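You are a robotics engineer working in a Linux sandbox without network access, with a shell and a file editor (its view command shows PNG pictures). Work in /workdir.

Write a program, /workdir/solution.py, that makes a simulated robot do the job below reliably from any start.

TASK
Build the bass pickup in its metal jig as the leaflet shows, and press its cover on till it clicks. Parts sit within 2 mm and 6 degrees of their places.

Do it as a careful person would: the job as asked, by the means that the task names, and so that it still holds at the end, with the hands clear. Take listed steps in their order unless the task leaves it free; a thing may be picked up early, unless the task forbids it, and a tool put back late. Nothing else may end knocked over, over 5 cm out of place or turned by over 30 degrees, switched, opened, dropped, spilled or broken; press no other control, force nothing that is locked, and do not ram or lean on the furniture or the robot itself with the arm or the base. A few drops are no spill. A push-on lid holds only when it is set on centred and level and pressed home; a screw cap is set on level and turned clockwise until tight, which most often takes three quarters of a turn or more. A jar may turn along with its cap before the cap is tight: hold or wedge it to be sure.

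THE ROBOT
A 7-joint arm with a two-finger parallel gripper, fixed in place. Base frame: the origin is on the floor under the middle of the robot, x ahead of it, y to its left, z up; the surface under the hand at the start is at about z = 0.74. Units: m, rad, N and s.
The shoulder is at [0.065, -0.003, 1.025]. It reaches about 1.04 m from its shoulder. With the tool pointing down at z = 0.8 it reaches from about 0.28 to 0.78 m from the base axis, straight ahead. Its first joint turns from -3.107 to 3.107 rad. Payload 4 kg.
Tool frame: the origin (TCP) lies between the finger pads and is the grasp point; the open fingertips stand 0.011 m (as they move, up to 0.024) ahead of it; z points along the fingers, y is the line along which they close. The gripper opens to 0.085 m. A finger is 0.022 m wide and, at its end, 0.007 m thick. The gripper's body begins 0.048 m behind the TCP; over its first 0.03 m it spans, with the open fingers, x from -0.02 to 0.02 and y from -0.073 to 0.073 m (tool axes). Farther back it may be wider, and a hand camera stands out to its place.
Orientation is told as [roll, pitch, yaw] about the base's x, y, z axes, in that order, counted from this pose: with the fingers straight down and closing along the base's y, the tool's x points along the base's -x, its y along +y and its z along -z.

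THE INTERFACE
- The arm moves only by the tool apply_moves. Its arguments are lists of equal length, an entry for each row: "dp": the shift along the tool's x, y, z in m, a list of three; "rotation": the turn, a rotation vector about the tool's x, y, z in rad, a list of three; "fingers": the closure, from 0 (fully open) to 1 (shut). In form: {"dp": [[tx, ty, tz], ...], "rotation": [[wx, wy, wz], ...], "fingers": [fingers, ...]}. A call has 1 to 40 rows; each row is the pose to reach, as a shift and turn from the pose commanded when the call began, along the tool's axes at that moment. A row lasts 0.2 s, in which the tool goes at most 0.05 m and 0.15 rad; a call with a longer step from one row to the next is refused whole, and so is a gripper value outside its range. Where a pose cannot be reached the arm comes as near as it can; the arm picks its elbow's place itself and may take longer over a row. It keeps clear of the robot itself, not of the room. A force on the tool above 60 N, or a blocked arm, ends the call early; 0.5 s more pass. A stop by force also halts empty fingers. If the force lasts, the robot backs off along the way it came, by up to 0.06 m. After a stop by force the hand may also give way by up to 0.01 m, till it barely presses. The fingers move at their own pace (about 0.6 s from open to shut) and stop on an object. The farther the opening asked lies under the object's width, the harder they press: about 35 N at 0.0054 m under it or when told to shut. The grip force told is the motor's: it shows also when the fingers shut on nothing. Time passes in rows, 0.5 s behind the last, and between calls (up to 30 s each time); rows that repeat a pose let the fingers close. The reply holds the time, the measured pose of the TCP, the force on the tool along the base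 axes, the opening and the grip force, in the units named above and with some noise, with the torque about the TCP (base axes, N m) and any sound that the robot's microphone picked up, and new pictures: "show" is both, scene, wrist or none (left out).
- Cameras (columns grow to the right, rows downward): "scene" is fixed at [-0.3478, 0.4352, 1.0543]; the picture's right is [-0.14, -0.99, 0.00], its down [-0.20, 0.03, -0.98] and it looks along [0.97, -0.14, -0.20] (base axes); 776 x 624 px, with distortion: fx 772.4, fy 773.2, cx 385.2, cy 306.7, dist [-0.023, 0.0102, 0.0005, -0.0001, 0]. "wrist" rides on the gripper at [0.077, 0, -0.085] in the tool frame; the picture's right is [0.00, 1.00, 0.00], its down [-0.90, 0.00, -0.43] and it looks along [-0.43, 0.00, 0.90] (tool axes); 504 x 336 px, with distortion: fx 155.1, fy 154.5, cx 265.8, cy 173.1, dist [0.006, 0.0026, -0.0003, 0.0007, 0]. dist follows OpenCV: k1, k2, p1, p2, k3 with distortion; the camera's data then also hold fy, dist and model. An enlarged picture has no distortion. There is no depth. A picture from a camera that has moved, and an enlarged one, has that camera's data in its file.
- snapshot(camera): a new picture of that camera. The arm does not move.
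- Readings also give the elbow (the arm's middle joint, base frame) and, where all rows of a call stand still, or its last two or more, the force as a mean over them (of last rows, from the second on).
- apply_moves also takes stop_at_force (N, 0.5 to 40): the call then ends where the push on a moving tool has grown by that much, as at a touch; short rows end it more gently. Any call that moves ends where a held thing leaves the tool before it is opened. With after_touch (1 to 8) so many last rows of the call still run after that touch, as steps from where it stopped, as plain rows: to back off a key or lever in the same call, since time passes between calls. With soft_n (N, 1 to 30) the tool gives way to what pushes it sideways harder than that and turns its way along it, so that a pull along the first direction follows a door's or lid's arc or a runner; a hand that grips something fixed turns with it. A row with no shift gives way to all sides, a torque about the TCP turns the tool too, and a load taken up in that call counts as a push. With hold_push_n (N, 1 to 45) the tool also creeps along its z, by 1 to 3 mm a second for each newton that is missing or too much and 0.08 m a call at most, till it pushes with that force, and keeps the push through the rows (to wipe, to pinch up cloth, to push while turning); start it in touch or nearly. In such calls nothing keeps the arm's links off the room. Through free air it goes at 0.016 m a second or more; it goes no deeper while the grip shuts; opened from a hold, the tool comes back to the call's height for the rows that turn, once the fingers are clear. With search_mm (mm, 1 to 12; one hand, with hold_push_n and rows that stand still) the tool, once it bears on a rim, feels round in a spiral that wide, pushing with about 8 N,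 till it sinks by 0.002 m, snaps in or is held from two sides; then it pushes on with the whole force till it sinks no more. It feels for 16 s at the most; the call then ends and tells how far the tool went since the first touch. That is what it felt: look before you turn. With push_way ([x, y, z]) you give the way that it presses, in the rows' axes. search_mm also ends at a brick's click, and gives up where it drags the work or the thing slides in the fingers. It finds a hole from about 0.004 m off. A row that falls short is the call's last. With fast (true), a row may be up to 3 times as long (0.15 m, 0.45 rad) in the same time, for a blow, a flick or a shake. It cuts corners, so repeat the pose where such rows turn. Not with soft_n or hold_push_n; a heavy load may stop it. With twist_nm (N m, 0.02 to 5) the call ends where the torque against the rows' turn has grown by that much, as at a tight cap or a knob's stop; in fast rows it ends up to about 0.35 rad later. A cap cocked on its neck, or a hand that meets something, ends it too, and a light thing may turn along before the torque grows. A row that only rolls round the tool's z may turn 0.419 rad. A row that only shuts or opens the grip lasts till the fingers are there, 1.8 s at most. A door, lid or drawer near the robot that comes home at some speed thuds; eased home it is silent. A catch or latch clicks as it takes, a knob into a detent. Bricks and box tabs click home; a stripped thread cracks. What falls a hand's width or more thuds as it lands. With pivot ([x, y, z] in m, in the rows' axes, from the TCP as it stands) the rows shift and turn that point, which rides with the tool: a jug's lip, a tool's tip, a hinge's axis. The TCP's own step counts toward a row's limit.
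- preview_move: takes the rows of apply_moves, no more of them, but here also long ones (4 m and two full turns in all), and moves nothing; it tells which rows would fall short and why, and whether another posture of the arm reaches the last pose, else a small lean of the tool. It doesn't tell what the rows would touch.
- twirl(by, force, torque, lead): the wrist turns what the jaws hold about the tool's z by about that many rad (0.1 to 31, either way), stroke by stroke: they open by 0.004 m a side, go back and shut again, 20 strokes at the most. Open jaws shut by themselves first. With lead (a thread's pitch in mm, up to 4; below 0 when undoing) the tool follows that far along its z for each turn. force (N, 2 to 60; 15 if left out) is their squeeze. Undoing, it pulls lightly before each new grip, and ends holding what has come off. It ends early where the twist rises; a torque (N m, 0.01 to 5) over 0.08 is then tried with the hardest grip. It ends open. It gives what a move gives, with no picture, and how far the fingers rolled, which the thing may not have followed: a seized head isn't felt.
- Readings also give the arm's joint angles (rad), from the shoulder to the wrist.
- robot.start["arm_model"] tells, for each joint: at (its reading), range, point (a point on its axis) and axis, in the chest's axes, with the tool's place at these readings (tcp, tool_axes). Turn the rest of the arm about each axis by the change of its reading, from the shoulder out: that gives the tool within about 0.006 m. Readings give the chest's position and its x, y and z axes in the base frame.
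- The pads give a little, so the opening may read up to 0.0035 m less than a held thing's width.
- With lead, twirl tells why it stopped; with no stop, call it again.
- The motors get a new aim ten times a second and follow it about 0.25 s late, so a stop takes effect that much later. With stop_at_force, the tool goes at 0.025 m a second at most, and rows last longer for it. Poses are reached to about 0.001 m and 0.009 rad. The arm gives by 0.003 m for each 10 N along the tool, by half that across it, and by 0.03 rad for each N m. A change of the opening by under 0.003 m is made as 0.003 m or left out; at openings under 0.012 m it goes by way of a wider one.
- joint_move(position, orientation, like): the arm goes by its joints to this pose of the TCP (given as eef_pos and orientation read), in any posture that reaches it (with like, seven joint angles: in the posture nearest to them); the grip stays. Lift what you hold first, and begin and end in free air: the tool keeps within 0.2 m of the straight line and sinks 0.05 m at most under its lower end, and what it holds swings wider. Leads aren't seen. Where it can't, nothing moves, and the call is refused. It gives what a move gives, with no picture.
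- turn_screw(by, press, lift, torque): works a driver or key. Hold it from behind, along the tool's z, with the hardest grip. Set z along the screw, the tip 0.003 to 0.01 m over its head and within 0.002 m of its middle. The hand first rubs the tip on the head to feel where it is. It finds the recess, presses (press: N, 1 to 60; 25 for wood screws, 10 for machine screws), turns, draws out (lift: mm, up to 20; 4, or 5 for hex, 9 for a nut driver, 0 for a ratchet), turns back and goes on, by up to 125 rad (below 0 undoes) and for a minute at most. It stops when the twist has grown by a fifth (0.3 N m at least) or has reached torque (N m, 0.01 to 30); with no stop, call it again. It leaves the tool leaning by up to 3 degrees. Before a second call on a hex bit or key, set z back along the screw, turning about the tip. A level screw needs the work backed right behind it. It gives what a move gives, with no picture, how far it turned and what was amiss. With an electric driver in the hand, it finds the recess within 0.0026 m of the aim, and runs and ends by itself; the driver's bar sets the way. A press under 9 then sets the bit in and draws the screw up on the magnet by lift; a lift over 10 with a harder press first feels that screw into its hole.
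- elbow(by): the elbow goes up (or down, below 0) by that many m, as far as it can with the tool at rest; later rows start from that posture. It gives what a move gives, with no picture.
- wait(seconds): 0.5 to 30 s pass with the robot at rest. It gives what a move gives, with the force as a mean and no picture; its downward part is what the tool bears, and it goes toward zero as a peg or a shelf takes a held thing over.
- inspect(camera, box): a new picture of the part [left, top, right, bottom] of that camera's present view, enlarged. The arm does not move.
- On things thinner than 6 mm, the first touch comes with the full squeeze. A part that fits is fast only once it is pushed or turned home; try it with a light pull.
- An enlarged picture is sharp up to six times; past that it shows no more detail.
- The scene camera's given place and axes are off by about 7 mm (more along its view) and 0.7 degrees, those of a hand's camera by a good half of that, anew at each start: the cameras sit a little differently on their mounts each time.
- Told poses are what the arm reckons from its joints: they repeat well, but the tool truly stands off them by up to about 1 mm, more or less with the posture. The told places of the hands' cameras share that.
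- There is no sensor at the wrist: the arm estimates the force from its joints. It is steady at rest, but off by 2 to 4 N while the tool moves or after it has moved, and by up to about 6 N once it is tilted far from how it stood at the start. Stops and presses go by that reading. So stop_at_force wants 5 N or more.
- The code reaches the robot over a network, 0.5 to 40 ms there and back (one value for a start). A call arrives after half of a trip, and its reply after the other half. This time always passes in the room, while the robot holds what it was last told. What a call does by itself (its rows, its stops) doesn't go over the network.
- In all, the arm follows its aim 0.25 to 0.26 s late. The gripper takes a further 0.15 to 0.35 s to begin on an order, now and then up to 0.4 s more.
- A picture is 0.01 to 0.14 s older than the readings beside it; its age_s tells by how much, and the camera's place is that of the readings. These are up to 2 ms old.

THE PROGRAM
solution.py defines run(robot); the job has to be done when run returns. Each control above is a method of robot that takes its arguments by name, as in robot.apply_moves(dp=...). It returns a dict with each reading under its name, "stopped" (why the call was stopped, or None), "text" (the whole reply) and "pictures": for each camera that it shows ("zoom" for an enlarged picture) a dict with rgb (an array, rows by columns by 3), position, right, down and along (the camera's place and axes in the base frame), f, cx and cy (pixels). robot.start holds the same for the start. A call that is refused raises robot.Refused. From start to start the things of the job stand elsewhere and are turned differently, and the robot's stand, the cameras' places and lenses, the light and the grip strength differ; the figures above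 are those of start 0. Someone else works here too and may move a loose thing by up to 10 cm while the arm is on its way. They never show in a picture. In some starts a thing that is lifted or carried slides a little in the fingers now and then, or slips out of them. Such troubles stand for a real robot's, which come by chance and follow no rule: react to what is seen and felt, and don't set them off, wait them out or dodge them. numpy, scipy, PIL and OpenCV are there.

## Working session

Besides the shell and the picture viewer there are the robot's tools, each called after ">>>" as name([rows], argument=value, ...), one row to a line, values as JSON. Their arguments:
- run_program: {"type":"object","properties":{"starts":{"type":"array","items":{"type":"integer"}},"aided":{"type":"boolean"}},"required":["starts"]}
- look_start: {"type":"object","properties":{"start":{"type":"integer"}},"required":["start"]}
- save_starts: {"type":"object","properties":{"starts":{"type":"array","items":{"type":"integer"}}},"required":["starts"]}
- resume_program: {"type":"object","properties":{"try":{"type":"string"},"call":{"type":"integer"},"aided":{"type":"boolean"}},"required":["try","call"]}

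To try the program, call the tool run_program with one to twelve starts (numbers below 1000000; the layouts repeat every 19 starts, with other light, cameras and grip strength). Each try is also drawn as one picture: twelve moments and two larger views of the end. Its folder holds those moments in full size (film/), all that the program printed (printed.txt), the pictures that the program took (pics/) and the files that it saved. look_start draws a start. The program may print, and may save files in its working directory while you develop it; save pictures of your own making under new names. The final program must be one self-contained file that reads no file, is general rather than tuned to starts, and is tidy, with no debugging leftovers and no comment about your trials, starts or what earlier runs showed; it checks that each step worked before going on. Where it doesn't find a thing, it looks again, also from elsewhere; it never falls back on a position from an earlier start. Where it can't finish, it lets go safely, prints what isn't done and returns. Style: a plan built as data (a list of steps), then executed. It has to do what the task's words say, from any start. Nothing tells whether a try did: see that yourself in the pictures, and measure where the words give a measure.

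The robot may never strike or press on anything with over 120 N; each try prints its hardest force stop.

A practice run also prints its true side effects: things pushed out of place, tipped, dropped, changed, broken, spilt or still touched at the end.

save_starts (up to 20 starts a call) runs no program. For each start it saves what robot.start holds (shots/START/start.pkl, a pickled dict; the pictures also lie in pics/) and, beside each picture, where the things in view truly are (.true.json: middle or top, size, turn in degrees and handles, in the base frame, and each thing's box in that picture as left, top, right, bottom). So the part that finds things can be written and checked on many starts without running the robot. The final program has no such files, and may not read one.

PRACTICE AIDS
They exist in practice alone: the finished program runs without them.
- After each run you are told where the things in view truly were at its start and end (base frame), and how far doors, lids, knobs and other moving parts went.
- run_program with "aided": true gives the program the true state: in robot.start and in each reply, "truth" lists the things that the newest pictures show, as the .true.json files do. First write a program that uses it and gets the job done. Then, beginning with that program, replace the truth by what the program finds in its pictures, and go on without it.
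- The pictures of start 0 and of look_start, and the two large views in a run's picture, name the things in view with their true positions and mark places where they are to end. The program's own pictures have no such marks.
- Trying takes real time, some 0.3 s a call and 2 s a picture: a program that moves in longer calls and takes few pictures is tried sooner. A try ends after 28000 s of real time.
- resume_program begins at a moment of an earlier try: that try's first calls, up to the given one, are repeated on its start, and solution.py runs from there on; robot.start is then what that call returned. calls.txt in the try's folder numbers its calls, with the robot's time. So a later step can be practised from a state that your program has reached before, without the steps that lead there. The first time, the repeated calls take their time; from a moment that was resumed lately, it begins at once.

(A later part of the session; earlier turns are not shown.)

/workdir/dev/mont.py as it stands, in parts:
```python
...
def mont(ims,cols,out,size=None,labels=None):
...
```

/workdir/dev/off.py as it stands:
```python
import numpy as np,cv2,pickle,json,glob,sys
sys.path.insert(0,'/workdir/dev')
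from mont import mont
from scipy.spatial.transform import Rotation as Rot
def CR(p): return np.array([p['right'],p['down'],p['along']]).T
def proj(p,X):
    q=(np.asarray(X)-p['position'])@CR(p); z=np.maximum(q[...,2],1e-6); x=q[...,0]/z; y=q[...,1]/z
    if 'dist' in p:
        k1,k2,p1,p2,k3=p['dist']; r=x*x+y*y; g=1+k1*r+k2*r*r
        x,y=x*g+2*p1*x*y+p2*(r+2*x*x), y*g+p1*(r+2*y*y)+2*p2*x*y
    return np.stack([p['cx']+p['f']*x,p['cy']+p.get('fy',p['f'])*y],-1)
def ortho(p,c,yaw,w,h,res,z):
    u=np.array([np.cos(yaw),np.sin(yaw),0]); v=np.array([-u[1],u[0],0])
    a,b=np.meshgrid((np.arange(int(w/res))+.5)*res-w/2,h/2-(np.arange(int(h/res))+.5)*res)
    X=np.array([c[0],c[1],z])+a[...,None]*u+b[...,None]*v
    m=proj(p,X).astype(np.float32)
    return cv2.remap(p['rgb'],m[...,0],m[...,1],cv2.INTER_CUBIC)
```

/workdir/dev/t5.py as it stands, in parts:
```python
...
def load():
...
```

View /workdir/v/a.png

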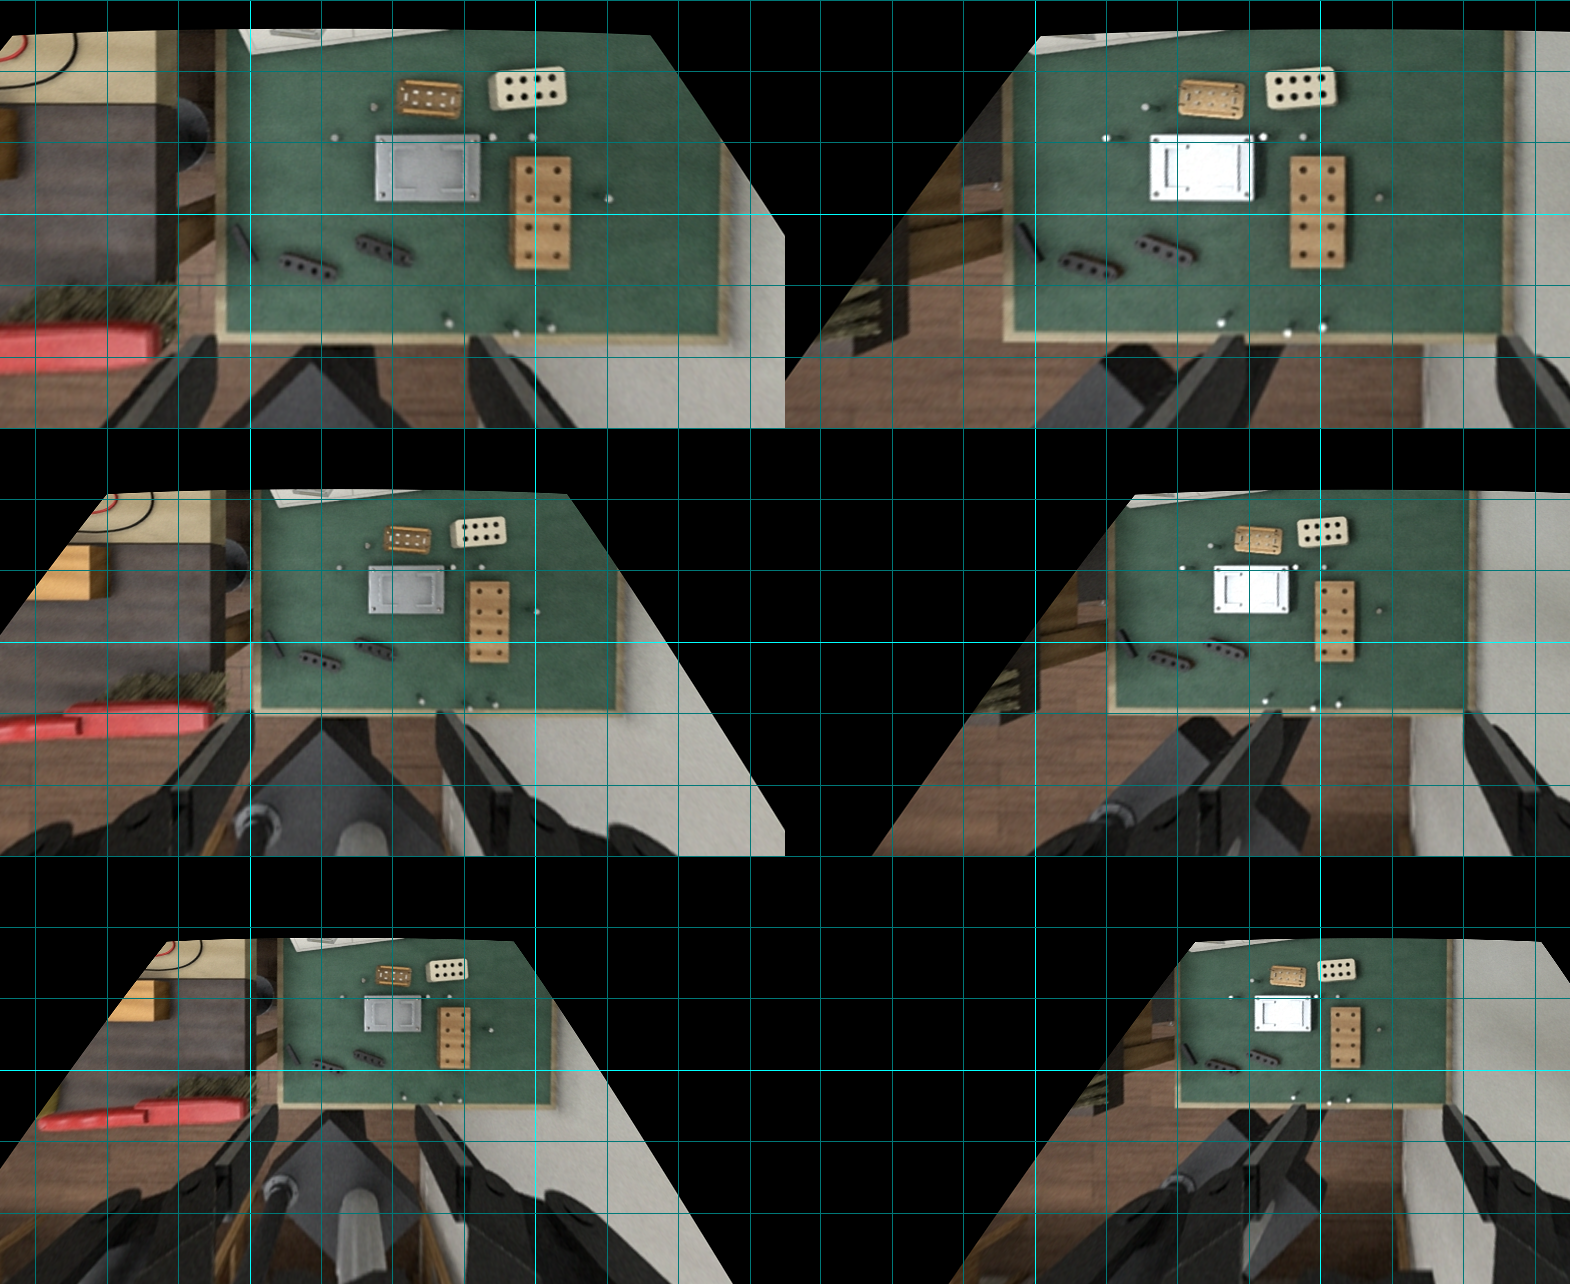

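```bash
cd /workdir && ls . dev runs v | head -120 && cat dev/core0.py && cat dev/t5.py
```

```text
.:
dev
pics
runs
shots
solution.py
start0
v

dev:
core0.py
e1.py
e2.py
e3.py
e4.py
fits.pkl
lib0.py
mont.py
off.py
t1.py
t10.py
t2.py
t3.py
t4.py
t5.py
t6.py
t6h.py
t7.py
t7b.py
t8.py
t9.py

runs:
002_start6
003_start6
004_start0
005_start0
005_start1
005_start2
005_start3
005_start4
005_start5
005_start6
005_start7
005_start8
005_start9
006_start4

v:
a.png
b.png
sc0.png
sc1.png
sc2.png
sc3.png
wr.png
import cv2, numpy as np
from scipy.spatial.transform import Rotation
MM=1e-3
def frame(xyz=(0,0,0),rotvec=(0,0,0)):
    T=np.eye(4); T[:3,:3]=cv2.Rodrigues(np.array(rotvec,float))[0]; T[:3,3]=xyz; return T
def nudge(v): return frame(v[:3],v[3:6])
def carry(T,P): return np.asarray(P)@T[:3,:3].T+T[:3,3]
inv=np.linalg.inv
class Picture:
    def __init__(s,d):
        s.rgb=d['rgb']; s.f=d['f']; s.c=np.array([d['cx'],d['cy']]); s.told=np.eye(4)
        s.told[:3,:3]=Rotation.from_matrix(np.array([d['right'],d['down'],d['along']]).T).as_matrix(); s.told[:3,3]=d['position']
        im=cv2.GaussianBlur(np.sqrt(s.rgb.astype(np.float32)+4),(0,0),0.8)
        r,g,b=cv2.split(im); F=cv2.merge([(r+g+b)/3,1.5*(g-r),1.0*(g-b)])
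        s.gx=cv2.Scharr(F,-1,1,0,scale=1/32); s.gy=cv2.Scharr(F,-1,0,1,scale=1/32)
    def px(s,Q): return s.c+s.f*Q[...,:2]/np.maximum(Q[...,2:],1e-4)
    def edges(s,T,E,sig):
        """T model->camera"""
        Q=carry(T,E[:,:3]); uv=s.px(Q); t=s.px(carry(T,E[:,:3]+1e-4*E[:,3:6]))-uv
        t/=np.linalg.norm(t,axis=1,keepdims=True)+1e-12; n=np.c_[t[:,1],-t[:,0]]
        sp=max(0.7,sig*s.f/np.median(Q[:,2])); d=np.arange(-np.ceil(2.5*sp),np.ceil(2.5*sp)+.1,.5)
        m=(uv[:,None]+d[None,:,None]*n[:,None]).astype(np.float32)
        gx,gy=(cv2.remap(g,m[...,0],m[...,1],cv2.INTER_LINEAR) for g in (s.gx,s.gy))
        a=np.linalg.norm(gx*n[:,0,None,None]+gy*n[:,1,None,None],axis=2); b=np.linalg.norm(gx*t[:,0,None,None]+gy*t[:,1,None,None],axis=2)
        c=a[:,1:-1]; peak=(c>=a[:,:-2])&(c>a[:,2:])&(c>2*b[:,1:-1])
        st=c*c/(c*c+0.15**2)
        sc=peak*st*np.exp(-.5*(d[1:-1]/sp)**2); k=sc.argmax(1); i=np.arange(len(E))
        l,mid,r=a[i,k],a[i,k+1],a[i,k+2]
        off=d[k+1]+.25*(r-l)/np.maximum(2*mid-l-r,1e-6)
        h,w=s.rgb.shape[:2]; ok=(sc[i,k]>0)&(uv>3).all(1)&(uv<[w-4,h-4]).all(1)
        return uv+np.where(ok,off,0)[:,None]*n,n,st[i,k]*ok,sp
def line(a,b,n):
    a,b=np.array(a,float),np.array(b,float); u=(np.arange(n)+.5)/n
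    return np.c_[(a+u[:,None]*(b-a))*MM,np.tile((b-a)/np.linalg.norm(b-a),(n,1))]
def arc(x,y,z,r,n,a0=0,a1=360):
    a=np.radians(a0+(np.arange(n)+.5)/n*(a1-a0))
    return np.c_[np.c_[x+r*np.cos(a),y+r*np.sin(a),z+0*a]*MM,-np.sin(a),np.cos(a),0*a]
def rect(x,y,z,hx,hy,nx,ny,cut=0.7):
    return np.vstack([line((x+s*(hx-cut),y+s*hy,z),(x-s*(hx-cut),y+s*hy,z),nx) for s in (1,-1)]+[line((x+s*hx,y-s*(hy-cut),z),(x+s*hx,y+s*(hy-cut),z),ny) for s in (1,-1)])
def solve(res,x,iters=3):
    for _ in range(iters):
        r,w=res(x); J=np.array([(res(x+1e-6*e)[0]-r)/1e-6 for e in np.eye(len(x))]).T
        H=J.T@(J*w[:,None]); x=x-np.linalg.solve(H+1e-9*np.eye(len(x)),J.T@(w*r))
    return x,H
from off import *
from core0 import *
def cover(d):
    hx,hy,p,q,r=d['hx'],d['hy'],d['p'],d['q'],d['r']
    return np.vstack([rect(0,0,22,hx,hy,24,12,8)]+[arc(i*p,j*q,22,r,20) for i in(-1.5,-.5,.5,1.5) for j in(-1,1)])
def bob(d):
    hx,hy=d['hx'],d['hy']
    return np.vstack([line((s*(hx-hy),s*hy,12),(-s*(hx-hy),s*hy,12),24) for s in(1,-1)]+[arc(hx-hy,0,12,hy,12,-90,90),arc(hy-hx,0,12,hy,12,90,270)]+[arc(i*d['p'],0,12,d['r'],24) for i in(-1.5,-.5,.5,1.5)]+[arc(i*d['px'],0,12,d['pr'],12) for i in(-1,1)])
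def base(d):
    return np.vstack([rect(0,0,d['t'],d['hx'],d['hy'],20,12,8)]+[rect(0,s*d['wy'],d['wz'],d['wx'],d['wt'],20,2) for s in(1,-1)]+[rect(i*d['lp'],s*d['ly'],d['lz'],d['lx'],d['lt'],5,2) for i in(-1,0,1) for s in(1,-1)]+[rect(s*d['ex'],0,d['ez'],d['et'],d['ey'],2,8) for s in(1,-1)])
def bar(d): return rect(0,0,8,d['hx'],d['hy'],30,6)
def jig(d):
    E=[rect(0,0,0,d['hx'],d['hy'],30,20,3)]+[arc(i*d['sx'],j*d['sy'],d['sz'],d['sr'],12) for i in(1,-1) for j in(1,-1)]
    z=d['rz']
    for i in(1,-1):
        E+=[line((i*d['ix'],-d['iy']+1,z),(i*d['ix'],d['iy']-1,z),16),line((i*d['ox'],-d['oy']+1,z),(i*d['ox'],d['oy']-1,z),16)]
        for j in(1,-1): E+=[line((i*(d['g']+1),j*d['iy'],z),(i*(d['ix']-1),j*d['iy'],z),10),line((i*(d['g']+1),j*d['oy'],z),(i*(d['ox']-1),j*d['oy'],z),10),line((i*d['g'],j*(d['iy']+1),z),(i*d['g'],j*(d['oy']-1),z),3)]
    return np.vstack(E)
M={'cover':(cover,dict(hx=45,hy=24.6,p=19,q=11,r=5.35),['p']),
 'bobbin':(bob,dict(hx=42,hy=10.7,p=19,r=4.9,px=38,pr=1.8),['p']),
 'baseplate':(base,dict(hx=45,hy=24.6,t=2,wy=20.4,wz=10,wx=36,wt=2.2,lp=19,ly=7.5,lz=6,lx=3,lt=1.5,ex=32,ez=6,et=1.5,ey=5),['hx','t']),
 'bar':(bar,dict(hx=30,hy=5.5),['hx']),
 'jig':(jig,dict(hx=70,hy=45,sx=62,sy=37,sz=.3,sr=4,rz=4,ix=46,iy=25.6,ox=52,oy=31.6,g=17.5),['sx'])}
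def coarse(p,T,E,W):
    best=None
    for dx in np.arange(-8,9,2)*MM:
      for dy in np.arange(-8,9,2)*MM:
       for dz in (-5e-3,0,5e-3):
        t=T@frame((dx,dy,dz)); uv=p.px(carry(t,E[:,:3])); _,_,w,_=p.edges(t,E[::2],.5e-3)
        if best is None or w.sum()>best[0]: best=(w.sum(),t)
    return best[1]
def fit6(p,T,E):
    for sig in (1.2,.8,.5,.3,.2):
        uv,n,w,sp=p.edges(T,E,sig*MM)
        def res(x):
            r=((p.px(carry(T@nudge(x),E[:,:3]))-uv)*n).sum(1)
            return np.r_[r,x[3:5]/.02],np.r_[w/(1+(r/(.6*sp))**2),1,1]
        x,H=solve(res,np.zeros(6)); T=T@nudge(x)
    uv,n,w,sp=p.edges(T,E,.2*MM); r=((p.px(carry(T,E[:,:3]))-uv)*n).sum(1)
    return T,(w*(abs(r)<.7)).mean()
def load():
    O={k:[] for k in M}; U=np.array([.70711,-.70711,0]); V=np.array([.70711,.70711,0])
    for s in [0,2,3,4,5,6,7,8,9]:
        L=pickle.load(open(f'runs/005_start{s}/log.pkl','rb'))
        B=np.array([t['centre'] for t in L[-1]['things'] if t['name']=='pole block'][0]); B[2]=.756
        for l in L:
            if l['tag'].startswith('jig'): O['jig'].append((s,l,frame(B-.156*U+.06*V,(0,0,-np.pi/4))))
            if l['tag'] in('near',):
                t=l['thing']
                for k in M:
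                    if k in t['name']: O[k].append((s,l,frame((*t['centre'][:2],.74),(0,0,np.radians(t['yaw'])))))
    for l in pickle.load(open('runs/003_start6/log.pkl','rb')):
        for k,tg,c,y in [('baseplate','base',(.222,.434),-132),('bobbin','bob',(.357,.291),-12),('cover','cover',(.385,.122),-58)]:
            if l['tag'].startswith(tg): O[k].append((6,l,frame((*c,.74),(0,0,np.radians(y)))))
    return O
if __name__=='__main__':
  O=load(); out={}; ims=[]
  for k,(fn,d,fixed) in M.items():
    V=[]
    for s,l,W in O[k]:
        p=Picture(l['pic']); E=fn(d); T,q=fit6(p,coarse(p,inv(p.told)@W,E,W),E); V.append([p,T,q,s,l])
    print(k,np.round([v[2] for v in V],2)); V=[v for v in V if v[2]>.3]
    keys=[a for a in d if a not in fixed]
    for sig in (.5,.3,.2,.15):
        E=fn(d); ob=[v[0].edges(v[1],E,sig*MM) for v in V]
        def res(x):
            E=fn({**d,**{a:d[a]+x[i]*1e3 for i,a in enumerate(keys)}}); R=[];Wt=[]
            for j,(v,(uv,n,w,sp)) in enumerate(zip(V,ob)):
                r=((v[0].px(carry(v[1]@nudge(x[len(keys)+6*j:][:6]),E[:,:3]))-uv)*n).sum(1); R.append(r); Wt.append(w/(1+(r/(.6*sp))**2))
            return np.concatenate(R),np.concatenate(Wt)
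        x,H=solve(res,np.zeros(len(keys)+6*len(V)),2)
        for i,a in enumerate(keys): d[a]+=x[i]*1e3
        for j,v in enumerate(V): v[1]=v[1]@nudge(x[len(keys)+6*j:][:6])
    print({a:round(float(b),2) for a,b in d.items()})
    out[k]=[(v[3],v[4]['tag'],v[0].told,v[1],v[4]['last']) for v in V]
    for v in V[1:3]:
        im=cv2.resize(v[0].rgb[...,::-1],None,fx=1.5,fy=1.5,interpolation=cv2.INTER_CUBIC)
        for u in v[0].px(carry(v[1],fn(d)[:,:3])): cv2.circle(im,tuple(np.round((u*1.5+.25)*16).astype(int)),14,(255,0,255),-1,cv2.LINE_AA,4)
        ims.append(im)
  pickle.dump(out,open('dev/fits.pkl','wb')); mont([ims[i] for i in (2,4,5,8)],2,'v/a.png')
```

```bash
cd /workdir && cat dev/t7.py dev/t6h.py dev/lib0.py dev/off.py dev/mont.py; cat solution.py
```

```text
from t5 import *
from t6h import *
np.set_printoptions(precision=2,suppress=True,linewidth=200)
O=load()['jig']; S=[0,2,3,5,6,7,8,9]; O=[o for o in O if o[0] in S]
d=dict(hx=70,hy=45,sx=61,sy=36,sz=1.5,sr=4,rz=5.5,ix=45.5,iy=25.3,ox=51.3,oy=31,g=17.3)
keys=list(d); nk=len(keys)
F=pickle.load(open('dev/fits.pkl','rb'))['jig']
P=[Picture(o[1]['pic']) for o in O]; fix={s:np.eye(4) for s in S}; W={}; dev=[np.zeros(6) for o in O]
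mode=int(sys.argv[1]); told=[p.told for p in P]
if mode:
  for s in S:
    I=[i for i,o in enumerate(O) if o[0]==s]; Ms=[inv(eef(O[i][1]['last']))@P[i].told for i in I]; M=Ms[0]@nudge(np.mean([vec(inv(Ms[0])@m) for m in Ms],0))
    for i in I: told[i]=eef(O[i][1]['last'])@M
T0=[[f[3] for f in F if f[0]==o[0] and f[1]==o[1]['tag']][0].copy() for o in O]
for t in T0: t[:3,3]*=.982
for s in S:
    i=[i for i,o in enumerate(O) if o[0]==s][0]; W[s]=frame((told[i]@T0[i])[:3,3],(0,0,-np.pi/4))
T=T0
for it,sig in enumerate((.7,.7,.5,.4,.3,.2,.2)):
    E=jig(d); ob=[p.edges(t,E,sig*MM) for p,t in zip(P,T)]
    def poses(x):
        out=[]
        for i,o in enumerate(O):
            k=nk+10*S.index(o[0]); j=nk+10*len(S)+6*i
            out.append(inv(told[i]@fix[o[0]]@nudge(x[k:k+6])@nudge(dev[i]+x[j:j+6]))@W[o[0]]@nudge([*x[k+6:k+9],0,0,x[k+9]]))
        return out
    def res(x):
        E=jig({a:d[a]+x[i]*1e3 for i,a in enumerate(keys)}); R=[];Wt=[]
        for p,t,(uv,n,w,sp) in zip(P,poses(x),ob):
            r=((p.px(carry(t,E[:,:3]))-uv)*n).sum(1); R.append(r); Wt.append(w/(1+(r/(.6*sp))**2) if it else w)
        R.append(((np.array(dev)+x[nk+10*len(S):].reshape(-1,6))/[.3e-3,.3e-3,.3e-3,1e-3,1e-3,1e-3]).ravel()); Wt.append(np.ones(6*len(O)))
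        for k,s in enumerate(S): R.append(vec(fix[s]@nudge(x[nk+10*k:][:6]))/[4e-3,4e-3,4e-3,.01,.01,.01]); Wt.append(np.ones(6))
        return np.concatenate(R),np.concatenate(Wt)
    x,H=solve(res,np.zeros(nk+10*len(S)+6*len(O)),2); T=poses(x)
    for i,a in enumerate(keys): d[a]+=x[i]*1e3
    for k,s in enumerate(S): y=x[nk+10*k:]; fix[s]=fix[s]@nudge(y[:6]); W[s]=W[s]@nudge([*y[6:9],0,0,y[9]])
    dev=list(np.array(dev)+x[nk+10*len(S):].reshape(-1,6))
print({a:round(float(b),2) for a,b in d.items()})
for s in S: print(s,vec(fix[s])*1e3,W[s][:3,3]*1e3,np.degrees(vec(W[s])[5]))
print('dev',np.sqrt((np.array(dev)**2).mean(0))*1e3, np.array(dev).reshape(-1,4,6).mean(0)*1e3)
E=jig(d); ims=[]
for i in (5,6,13,19):
    im=cv2.resize(P[i].rgb[...,::-1],None,fx=1.8,fy=1.8,interpolation=cv2.INTER_CUBIC)
    uv,n,w,sp=P[i].edges(T[i],E,.2*MM); u0=P[i].px(carry(T[i],E[:,:3])); r=((u0-uv)*n).sum(1)
    for u,a,b in zip(u0,r,w): cv2.circle(im,tuple(np.round((u*1.8+.4)*16).astype(int)),16,(0,200,0) if abs(a)<.5 and b>.5 else (255,0,255),-1,cv2.LINE_AA,4)
    ims.append(im)
mont(ims,2,'v/a.png')
from core0 import *
def vec(T): return np.r_[T[:3,3],Rotation.from_matrix(T[:3,:3]).as_rotvec()]
R0=np.diag([-1.,1.,-1.])
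def eef(l):
    T=np.eye(4); T[:3,:3]=Rotation.from_euler('xyz',l['orientation']).as_matrix()@R0; T[:3,3]=l['eef_pos']; return T
import numpy as np, pickle, time
from scipy.spatial.transform import Rotation as Rot
R0=np.diag([-1.,1.,-1.])
def Rz(a): return Rot.from_rotvec([0,0,a]).as_matrix()
def down(yaw): return Rz(yaw)@R0
def meas(r): return np.array(r['eef_pos']), Rot.from_euler('xyz',r['orientation']).as_matrix()@R0
class Arm:
    def __init__(s,robot):
        s.r=robot; s.last=robot.start; s.p,s.R=meas(robot.start); s.f=0.; s.log=[]
    def go(s,p,R=None,f=None,step=0.04,hold=2,**kw):
        p=np.array(p,float); R=s.R if R is None else R; f=s.f if f is None else f
        d=s.R.T@(p-s.p); w=Rot.from_matrix(s.R.T@R).as_rotvec()
        n=max(1,int(np.ceil(max(np.linalg.norm(d)/step,np.linalg.norm(w)/0.14))))
        ts=[(i+1)/n for i in range(n)]+[1]*hold
        r=s.r.apply_moves(dp=[(d*t).tolist() for t in ts],rotation=[(w*t).tolist() for t in ts],fingers=[f]*len(ts),**kw)
        s.p,s.R,s.f,s.last=p,R,f,r
        mp,mR=meas(r)
        print('go',np.round(p,4),'err mm',np.round((mp-p)*1e3,1),'rot mrad',np.round(Rot.from_matrix(mR@R.T).as_rotvec()*1e3,1),'F',r['wrist_force'],'w',r['width'],r['gripper_force'],'q',r['joint angles'],r['stopped'],'t',r['time'])
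        return r
    def zoom(s,box,tag='',cam='wrist'):
        r=s.r.inspect(camera=cam,box=[int(b) for b in box])
        s.log.append(dict(tag=tag,pic=r['pictures']['zoom'],last={k:v for k,v in s.last.items() if k!='pictures'},box=box,keys=list(r.keys()),text=r['text']))
        return r['pictures']['zoom']
    def at(s,X,w,h,tag=''):
        mp,mR=meas(s.last)
        st=s.r.start; c=st['pictures']['wrist']; p0,Rs=meas(st)
        Rc=Rs.T@np.array([c['right'],c['down'],c['along']]).T; tc=Rs.T@(c['position']-p0)
        q=Rc.T@(mR.T@(np.array(X)-mp)-tc); u=c['cx']+c['f']*q[0]/q[2]; v=c['cy']+c['f']*q[1]/q[2]
        return s.zoom([u-w/2,v-h/2,u+w/2,v+h/2],tag)
    def save(s): pickle.dump(s.log,open('log.pkl','wb'))
import numpy as np,cv2,pickle,json,glob,sys
sys.path.insert(0,'/workdir/dev')
from mont import mont
from scipy.spatial.transform import Rotation as Rot
def CR(p): return np.array([p['right'],p['down'],p['along']]).T
def proj(p,X):
    q=(np.asarray(X)-p['position'])@CR(p); z=np.maximum(q[...,2],1e-6); x=q[...,0]/z; y=q[...,1]/z
    if 'dist' in p:
        k1,k2,p1,p2,k3=p['dist']; r=x*x+y*y; g=1+k1*r+k2*r*r
        x,y=x*g+2*p1*x*y+p2*(r+2*x*x), y*g+p1*(r+2*y*y)+2*p2*x*y
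    return np.stack([p['cx']+p['f']*x,p['cy']+p.get('fy',p['f'])*y],-1)
def ortho(p,c,yaw,w,h,res,z):
    u=np.array([np.cos(yaw),np.sin(yaw),0]); v=np.array([-u[1],u[0],0])
    a,b=np.meshgrid((np.arange(int(w/res))+.5)*res-w/2,h/2-(np.arange(int(h/res))+.5)*res)
    X=np.array([c[0],c[1],z])+a[...,None]*u+b[...,None]*v
    m=proj(p,X).astype(np.float32)
    return cv2.remap(p['rgb'],m[...,0],m[...,1],cv2.INTER_CUBIC)
import sys,cv2,glob,numpy as np
def mont(ims,cols,out,size=None,labels=None):
    if size is None: size=(ims[0].shape[1],ims[0].shape[0])
    o=[]
    for k,i in enumerate(ims):
        s=min(size[0]/i.shape[1],size[1]/i.shape[0]); j=cv2.resize(i,None,fx=s,fy=s,interpolation=cv2.INTER_AREA if s<1 else cv2.INTER_CUBIC)[:size[1],:size[0]]
        c=np.zeros((size[1],size[0],3),np.uint8); c[:j.shape[0],:j.shape[1]]=j
        if labels: cv2.putText(c,str(labels[k]),(4,16),0,0.5,(0,255,255),1,cv2.LINE_AA)
        o.append(c)
    while len(o)%cols: o.append(o[0]*0)
    cv2.imwrite(out,np.vstack([np.hstack(o[r:r+cols]) for r in range(0,len(o),cols)]))
if __name__=='__main__':
    fs=sys.argv[4:]; w,h=map(int,sys.argv[3].split('x'))
    mont([cv2.imread(f) for f in fs],int(sys.argv[2]),sys.argv[1],(w,h),[f.split('/')[-1] for f in fs])
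import numpy as np, pickle, time
from scipy.spatial.transform import Rotation as Rot
R0=np.diag([-1.,1.,-1.])
def Rz(a): return Rot.from_rotvec([0,0,a]).as_matrix()
def down(yaw): return Rz(yaw)@R0
def meas(r): return np.array(r['eef_pos']), Rot.from_euler('xyz',r['orientation']).as_matrix()@R0
class Arm:
    def __init__(s,robot):
        s.r=robot; s.last=robot.start; s.p,s.R=meas(robot.start); s.f=0.; s.log=[]
    def go(s,p,R=None,f=None,step=0.04,hold=2,**kw):
        p=np.array(p,float); R=s.R if R is None else R; f=s.f if f is None else f
        d=s.R.T@(p-s.p); w=Rot.from_matrix(s.R.T@R).as_rotvec()
        n=max(1,int(np.ceil(max(np.linalg.norm(d)/step,np.linalg.norm(w)/0.14))))
        ts=[(i+1)/n for i in range(n)]+[1]*hold
        r=s.r.apply_moves(dp=[(d*t).tolist() for t in ts],rotation=[(w*t).tolist() for t in ts],fingers=[f]*len(ts),**kw)
        s.p,s.R,s.f,s.last=p,R,f,r
        mp,mR=meas(r)
        print('go',np.round(p,4),'err mm',np.round((mp-p)*1e3,1),'rot mrad',np.round(Rot.from_matrix(mR@R.T).as_rotvec()*1e3,1),'F',r['wrist_force'],'w',r['width'],r['gripper_force'],'q',r['joint angles'],r['stopped'],'t',r['time'])
        return r
    def zoom(s,box,tag='',cam='wrist'):
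        r=s.r.inspect(camera=cam,box=[int(b) for b in box])
        s.log.append(dict(tag=tag,pic=r['pictures']['zoom'],last={k:v for k,v in s.last.items() if k!='pictures'},box=box,keys=list(r.keys()),text=r['text']))
        return r['pictures']['zoom']
    def at(s,X,w,h,tag=''):
        mp,mR=meas(s.last)
        st=s.r.start; c=st['pictures']['wrist']; p0,Rs=meas(st)
        Rc=Rs.T@np.array([c['right'],c['down'],c['along']]).T; tc=Rs.T@(c['position']-p0)
        q=Rc.T@(mR.T@(np.array(X)-mp)-tc); u=c['cx']+c['f']*q[0]/q[2]; v=c['cy']+c['f']*q[1]/q[2]
        return s.zoom([u-w/2,v-h/2,u+w/2,v+h/2],tag)
    def save(s): pickle.dump(s.log,open('log.pkl','wb'))
def run(robot):
    import builtins
    a=Arm(robot); D=np.radians
    pr=builtins.print; builtins.print=lambda *k,**kw:None
    c=np.array([0.53,0.457,0.751]); R=down(D(155-360+180))
    a.go([a.p[0],a.p[1],1.0]); p0=np.array([c[0],c[1],0.81])-R[:,0]*0.02; a.go([p0[0],p0[1],0.93],R); a.go(p0)
    seq=[[0,0,0],[0,0,0]]+[[x,0,0] for x in (.2,.4,.6,.8,1,.8,.6,.4,.2,0)]+[[0,y,0] for y in (.2,.4,.6,.8,1,.8,.6,.4,.2,0)]+[[0,0,z] for z in (-2,-4,-6,-8,-10,-14,-18,-10,0,10,0,10,0)]
    for d in seq:
        a.go(p0+np.array(d)*1e-3,hold=1); a.at(c,168,112,'s'); a.log[-1]['cmd']=d
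    a.save(); builtins.print=pr
```

View /workdir/start0/pics/000_scene.png

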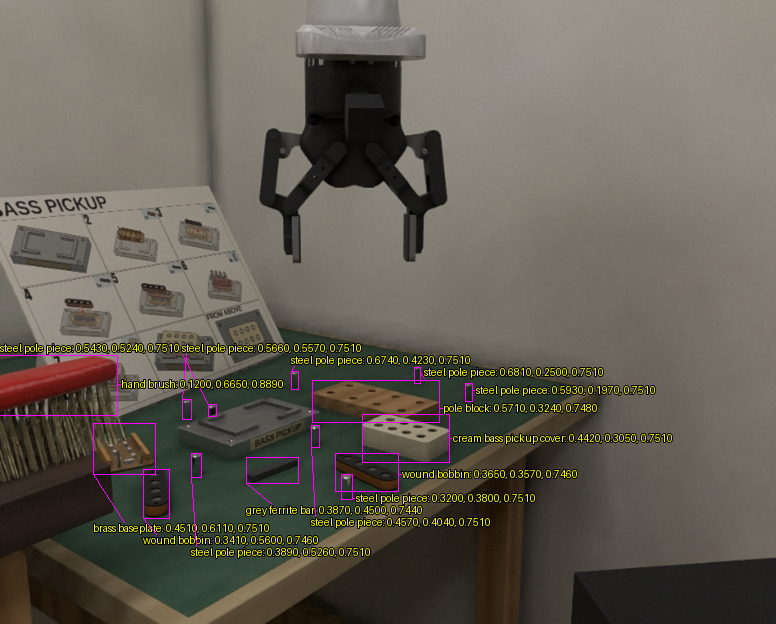

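View /workdir/start0/pics/000_wrist.png

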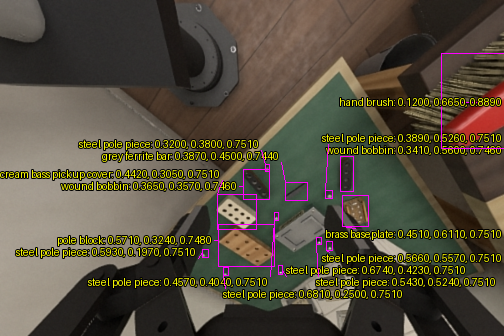

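```bash
cd /workdir && ls runs/002_start6/pics runs/003_start6/pics | head -60; python3 - <<'E'
import pickle,sys
sys.path.insert(0,'dev')
from off import *
L=pickle.load(open('runs/005_start7/log.pkl','rb'))
print([l['tag'] for l in L])
ims=[l['pic']['rgb'][...,::-1] for l in L if l['tag'] in('over0','over1','tile0a','tile0b','tile1a','tile1b')]
mont(ims,3,'v/a.png',(504,336))
s=pickle.load(open('shots/0/start.pkl','rb'))
print({k:v for k,v in s.items() if k!='pictures'})
print({k:(v if k!='rgb' else v.shape) for k,v in s['pictures']['wrist'].items()})
E
cat shots/0/pics/*wrist.true.json | head -60
```

```text
runs/002_start6/pics:
000_scene.json
000_scene.png
000_wrist.json
000_wrist.png
001_zoom.json
001_zoom.png
002_zoom.json
002_zoom.png
003_zoom.json
003_zoom.png
004_zoom.json
004_zoom.png
005_zoom.json
005_zoom.png
006_zoom.json
006_zoom.png
007_zoom.json
007_zoom.png
008_zoom.json
008_zoom.png
009_zoom.json
009_zoom.png
010_zoom.json
010_zoom.png
011_zoom.json
011_zoom.png

runs/003_start6/pics:
000_scene.json
000_scene.png
000_wrist.json
000_wrist.png
002_zoom.json
002_zoom.png
003_zoom.json
003_zoom.png
008_zoom.json
008_zoom.png
012_zoom.json
012_zoom.png
017_zoom.json
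017_zoom.png
022_zoom.json
022_zoom.png
026_zoom.json
026_zoom.png
031_zoom.json
031_zoom.png
036_zoom.json
036_zoom.png
040_zoom.json
040_zoom.png
045_zoom.json
045_zoom.png
050_zoom.json
050_zoom.png
054_zoom.json
054_zoom.png
059_zoom.json
['first', 'over0', 'tile0a', 'tile0b', 'over1', 'tile1a', 'tile1b', 'jig0', 'jig1', 'jig2', 'jig3', 'fingers', 'mid', 'near', 'mid', 'near', 'mid', 'near', 'mid', 'near', 'mid', 'near', 'truth']
{'stopped': None, 'text': 'time: 0.0\neef_pos: [0.2613, 0.3781, 0.9844]\norientation: [0.0, 0.0, 0.002]\nwrist_force: [0.0, 0.0, 0.0]\ntorque: [0.0, 0.0, 0.0]\nwidth: 0.0851\ngripper_force: 0.0\njoint angles: [1.075, 0.342, -0.003, 1.646, 0.0, 1.154, 2.065]\nelbow: [0.132, 0.121, 1.4211]\nchest position: [0.0002, -0.0002, 1.0248]\nchest axes: [[1.0, 0.0004, 0.0], [-0.0004, 1.0, 0.0], [0.0, 0.0, 1.0]]', 'time': 0.0, 'eef_pos': [0.2613, 0.3781, 0.9844], 'orientation': [0.0, 0.0, 0.002], 'wrist_force': [0.0, 0.0, 0.0], 'torque': [0.0, 0.0, 0.0], 'width': 0.0851, 'gripper_force': 0.0, 'joint angles': [1.075, 0.342, -0.003, 1.646, 0.0, 1.154, 2.065], 'elbow': [0.132, 0.121, 1.4211], 'chest position': [0.0002, -0.0002, 1.0248], 'chest axes': [[1.0, 0.0004, 0.0], [-0.0004, 1.0, 0.0], [0.0, 0.0, 1.0]], 'arm_model': {'at': [1.0746, 0.34156, -0.00367, 1.64585, 0.0007, 1.15436, 2.0642], 'range': [[-3.05433, 3.05433], [-2.19911, 2.19911], [-3.05433, 3.05433], [0.03491, 2.53073], [-3.05433, 3.05433], [-2.04204, 2.04204], [-3.05433, 3.05433]], 'point': [[0.06, 0.0, -0.1284], [0.0647, -0.0026, 0.0], [0.1039, 0.0564, 0.1982], [0.1318, 0.1214, 0.3965], [0.2163, 0.2924, 0.3121], [0.2619, 0.3778, 0.2692], [0.2616, 0.3779, 0.1018]], 'axis': [[0.0, 0.0, 1.0], [-0.8794, 0.476, 0.0], [-0.1595, -0.2946, -0.9422], [-0.8811, 0.473, 0.0012], [-0.432, -0.8059, 0.4048],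 [-0.8812, 0.4727, 0.0006], [0.0007, 0.0, 1.0]], 'slides': [False, False, False, False, False, False, False], 'tcp': [0.2615, 0.3779, -0.0403], 'tool_axes': [[-1.0, -0.001, 0.0007], [-0.001, 1.0, 0.0], [-0.0007, 0.0, -1.0]]}}
{'position': array([0.1841, 0.3786, 1.0689]), 'right': array([-2.6e-03,  1.0e+00, -2.0e-04]), 'down': array([0.9036, 0.0024, 0.4284]), 'along': array([ 4.284e-01,  9.000e-04, -9.036e-01]), 'f': 155.1, 'cx': 265.8, 'cy': 173.1, 'fy': 154.5, 'dist': array([ 0.006 ,  0.0026, -0.0003,  0.0007,  0.    ]), 'model': 'radial', 'age_s': 0.022, 'rgb': (336, 504, 3)}
{"time_s": 0.0, "things": [{"name": "brass baseplate", "centre": [0.451, 0.611, 0.751], "size": [0.09, 0.049, 0.022], "yaw": -157.0, "tilt": 0, "foot_top_z": [0.74, 0.762], "box": [342, 195, 368, 226]}, {"name": "grey ferrite bar", "centre": [0.387, 0.45, 0.744], "size": [0.06, 0.011, 0.008], "yaw": 131.0, "tilt": 0, "foot_top_z": [0.74, 0.748], "box": [285, 182, 307, 200]}, {"name": "wound bobbin", "centre": [0.365, 0.357, 0.746], "size": [0.084, 0.021, 0.012], "yaw": 36.0, "tilt": 0, "foot_top_z": [0.74, 0.752], "box": [243, 169, 269, 199]}, {"name": "wound bobbin", "centre": [0.341, 0.56, 0.746], "size": [0.084, 0.021, 0.012], "yaw": -169.0, "tilt": 0, "foot_top_z": [0.74, 0.752], "box": [340, 156, 353, 191]}, {"name": "steel pole piece", "centre": [0.32, 0.38, 0.751], "size": [0.01, 0.01, 0.022], "yaw": -56.0, "tilt": 0, "foot_top_z": [0.74, 0.762], "box": [265, 164, 269, 171]}, {"name": "steel pole piece", "centre": [0.674, 0.423, 0.751], "size": [0.01, 0.01, 0.022], "yaw": 147.0, "tilt": 0, "foot_top_z": [0.74, 0.762], "box": [278, 265, 282, 274]}, {"name": "steel pole piece", "centre": [0.566, 0.557, 0.751], "size": [0.01, 0.01, 0.022], "yaw": -130.0, "tilt": 0, "foot_top_z": [0.74, 0.762],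 "box": [326, 241, 332, 250]}, {"name": "steel pole piece", "centre": [0.543, 0.524, 0.751], "size": [0.01, 0.01, 0.022], "yaw": 120.0, "tilt": 0, "foot_top_z": [0.74, 0.762], "box": [316, 237, 321, 244]}, {"name": "steel pole piece", "centre": [0.457, 0.404, 0.751], "size": [0.01, 0.01, 0.022], "yaw": 81.0, "tilt": 0, "foot_top_z": [0.74, 0.762], "box": [274, 212, 278, 220]}, {"name": "steel pole piece", "centre": [0.593, 0.197, 0.751], "size": [0.01, 0.01, 0.022], "yaw": 175.0, "tilt": 0, "foot_top_z": [0.74, 0.762], "box": [202, 249, 208, 257]}, {"name": "steel pole piece", "centre": [0.681, 0.25, 0.751], "size": [0.01, 0.01, 0.022], "yaw": -70.0, "tilt": 0, "foot_top_z": [0.74, 0.762], "box": [223, 267, 228, 275]}, {"name": "steel pole piece", "centre": [0.389, 0.526, 0.751], "size": [0.01, 0.01, 0.022], "yaw": -66.0, "tilt": 0, "foot_top_z": [0.74, 0.762], "box": [325, 190, 332, 198]}, {"name": "cream bass pickup cover", "centre": [0.442, 0.305, 0.751], "size": [0.09, 0.049, 0.022], "yaw": -134.0, "tilt": 0, "foot_top_z": [0.74, 0.762], "box": [217, 194, 256, 229]}, {"name": "hand brush", "centre": [0.12, 0.665, 0.889], "size": [0.284, 0.036, 0.078], "yaw": -43.0, "tilt": 0, "foot_top_z": [0.85, 0.928], "handles": [[0.058, 0.722, 0.913]], "box": [441, 53, 543, 148]}, {"name": "pole block", "centre": [0.571, 0.324, 0.748], "size": [0.072, 0.15, 0.016], "yaw": -45.0, "tilt": 0, "foot_top_z": [0.74, 0.756], "box": [218, 224, 274, 266]}]}
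```

View /workdir/v/a.png

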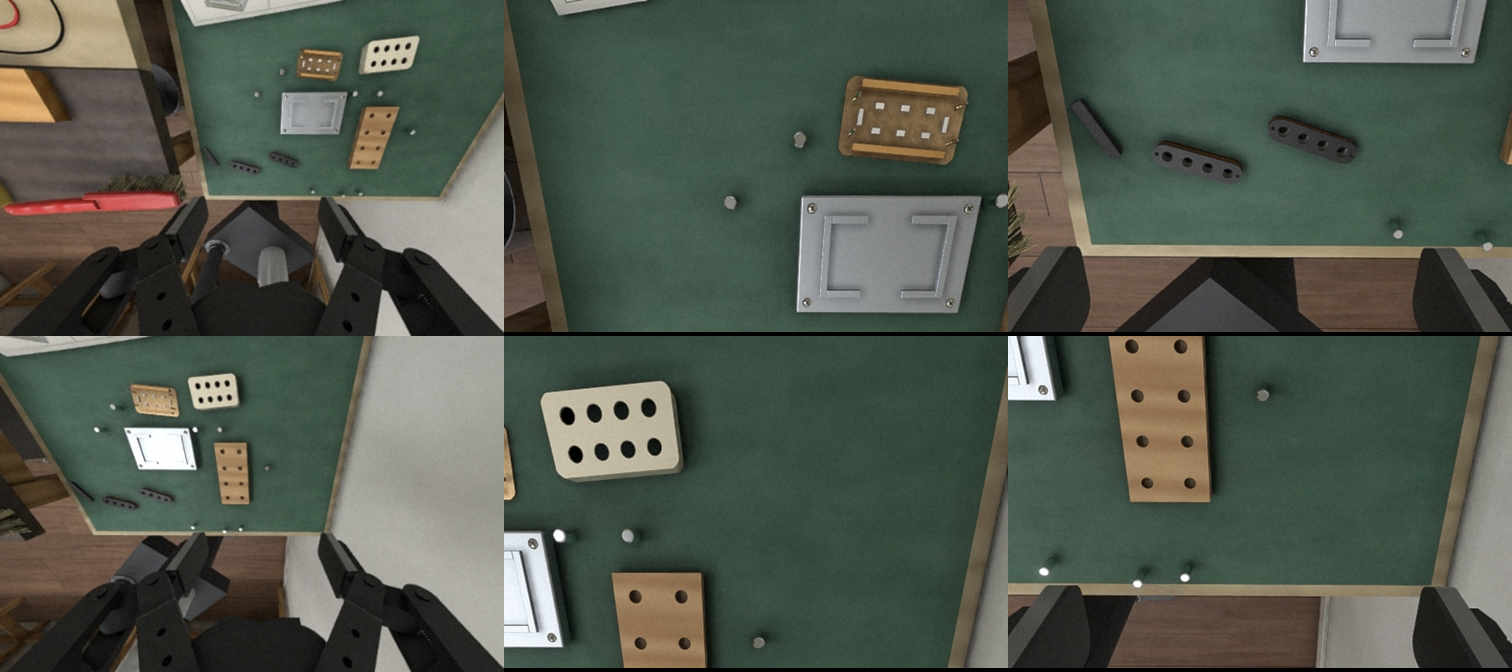

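```bash
cd /workdir && python3 dev/mont.py v/a.png 3 520x400 runs/002_start6/pics/00[1-9]_zoom.png && python3 dev/mont.py v/b.png 3 504x332 $(ls runs/003_start6/pics/*_zoom.png | tail -12)
```

```text
(no output)
```

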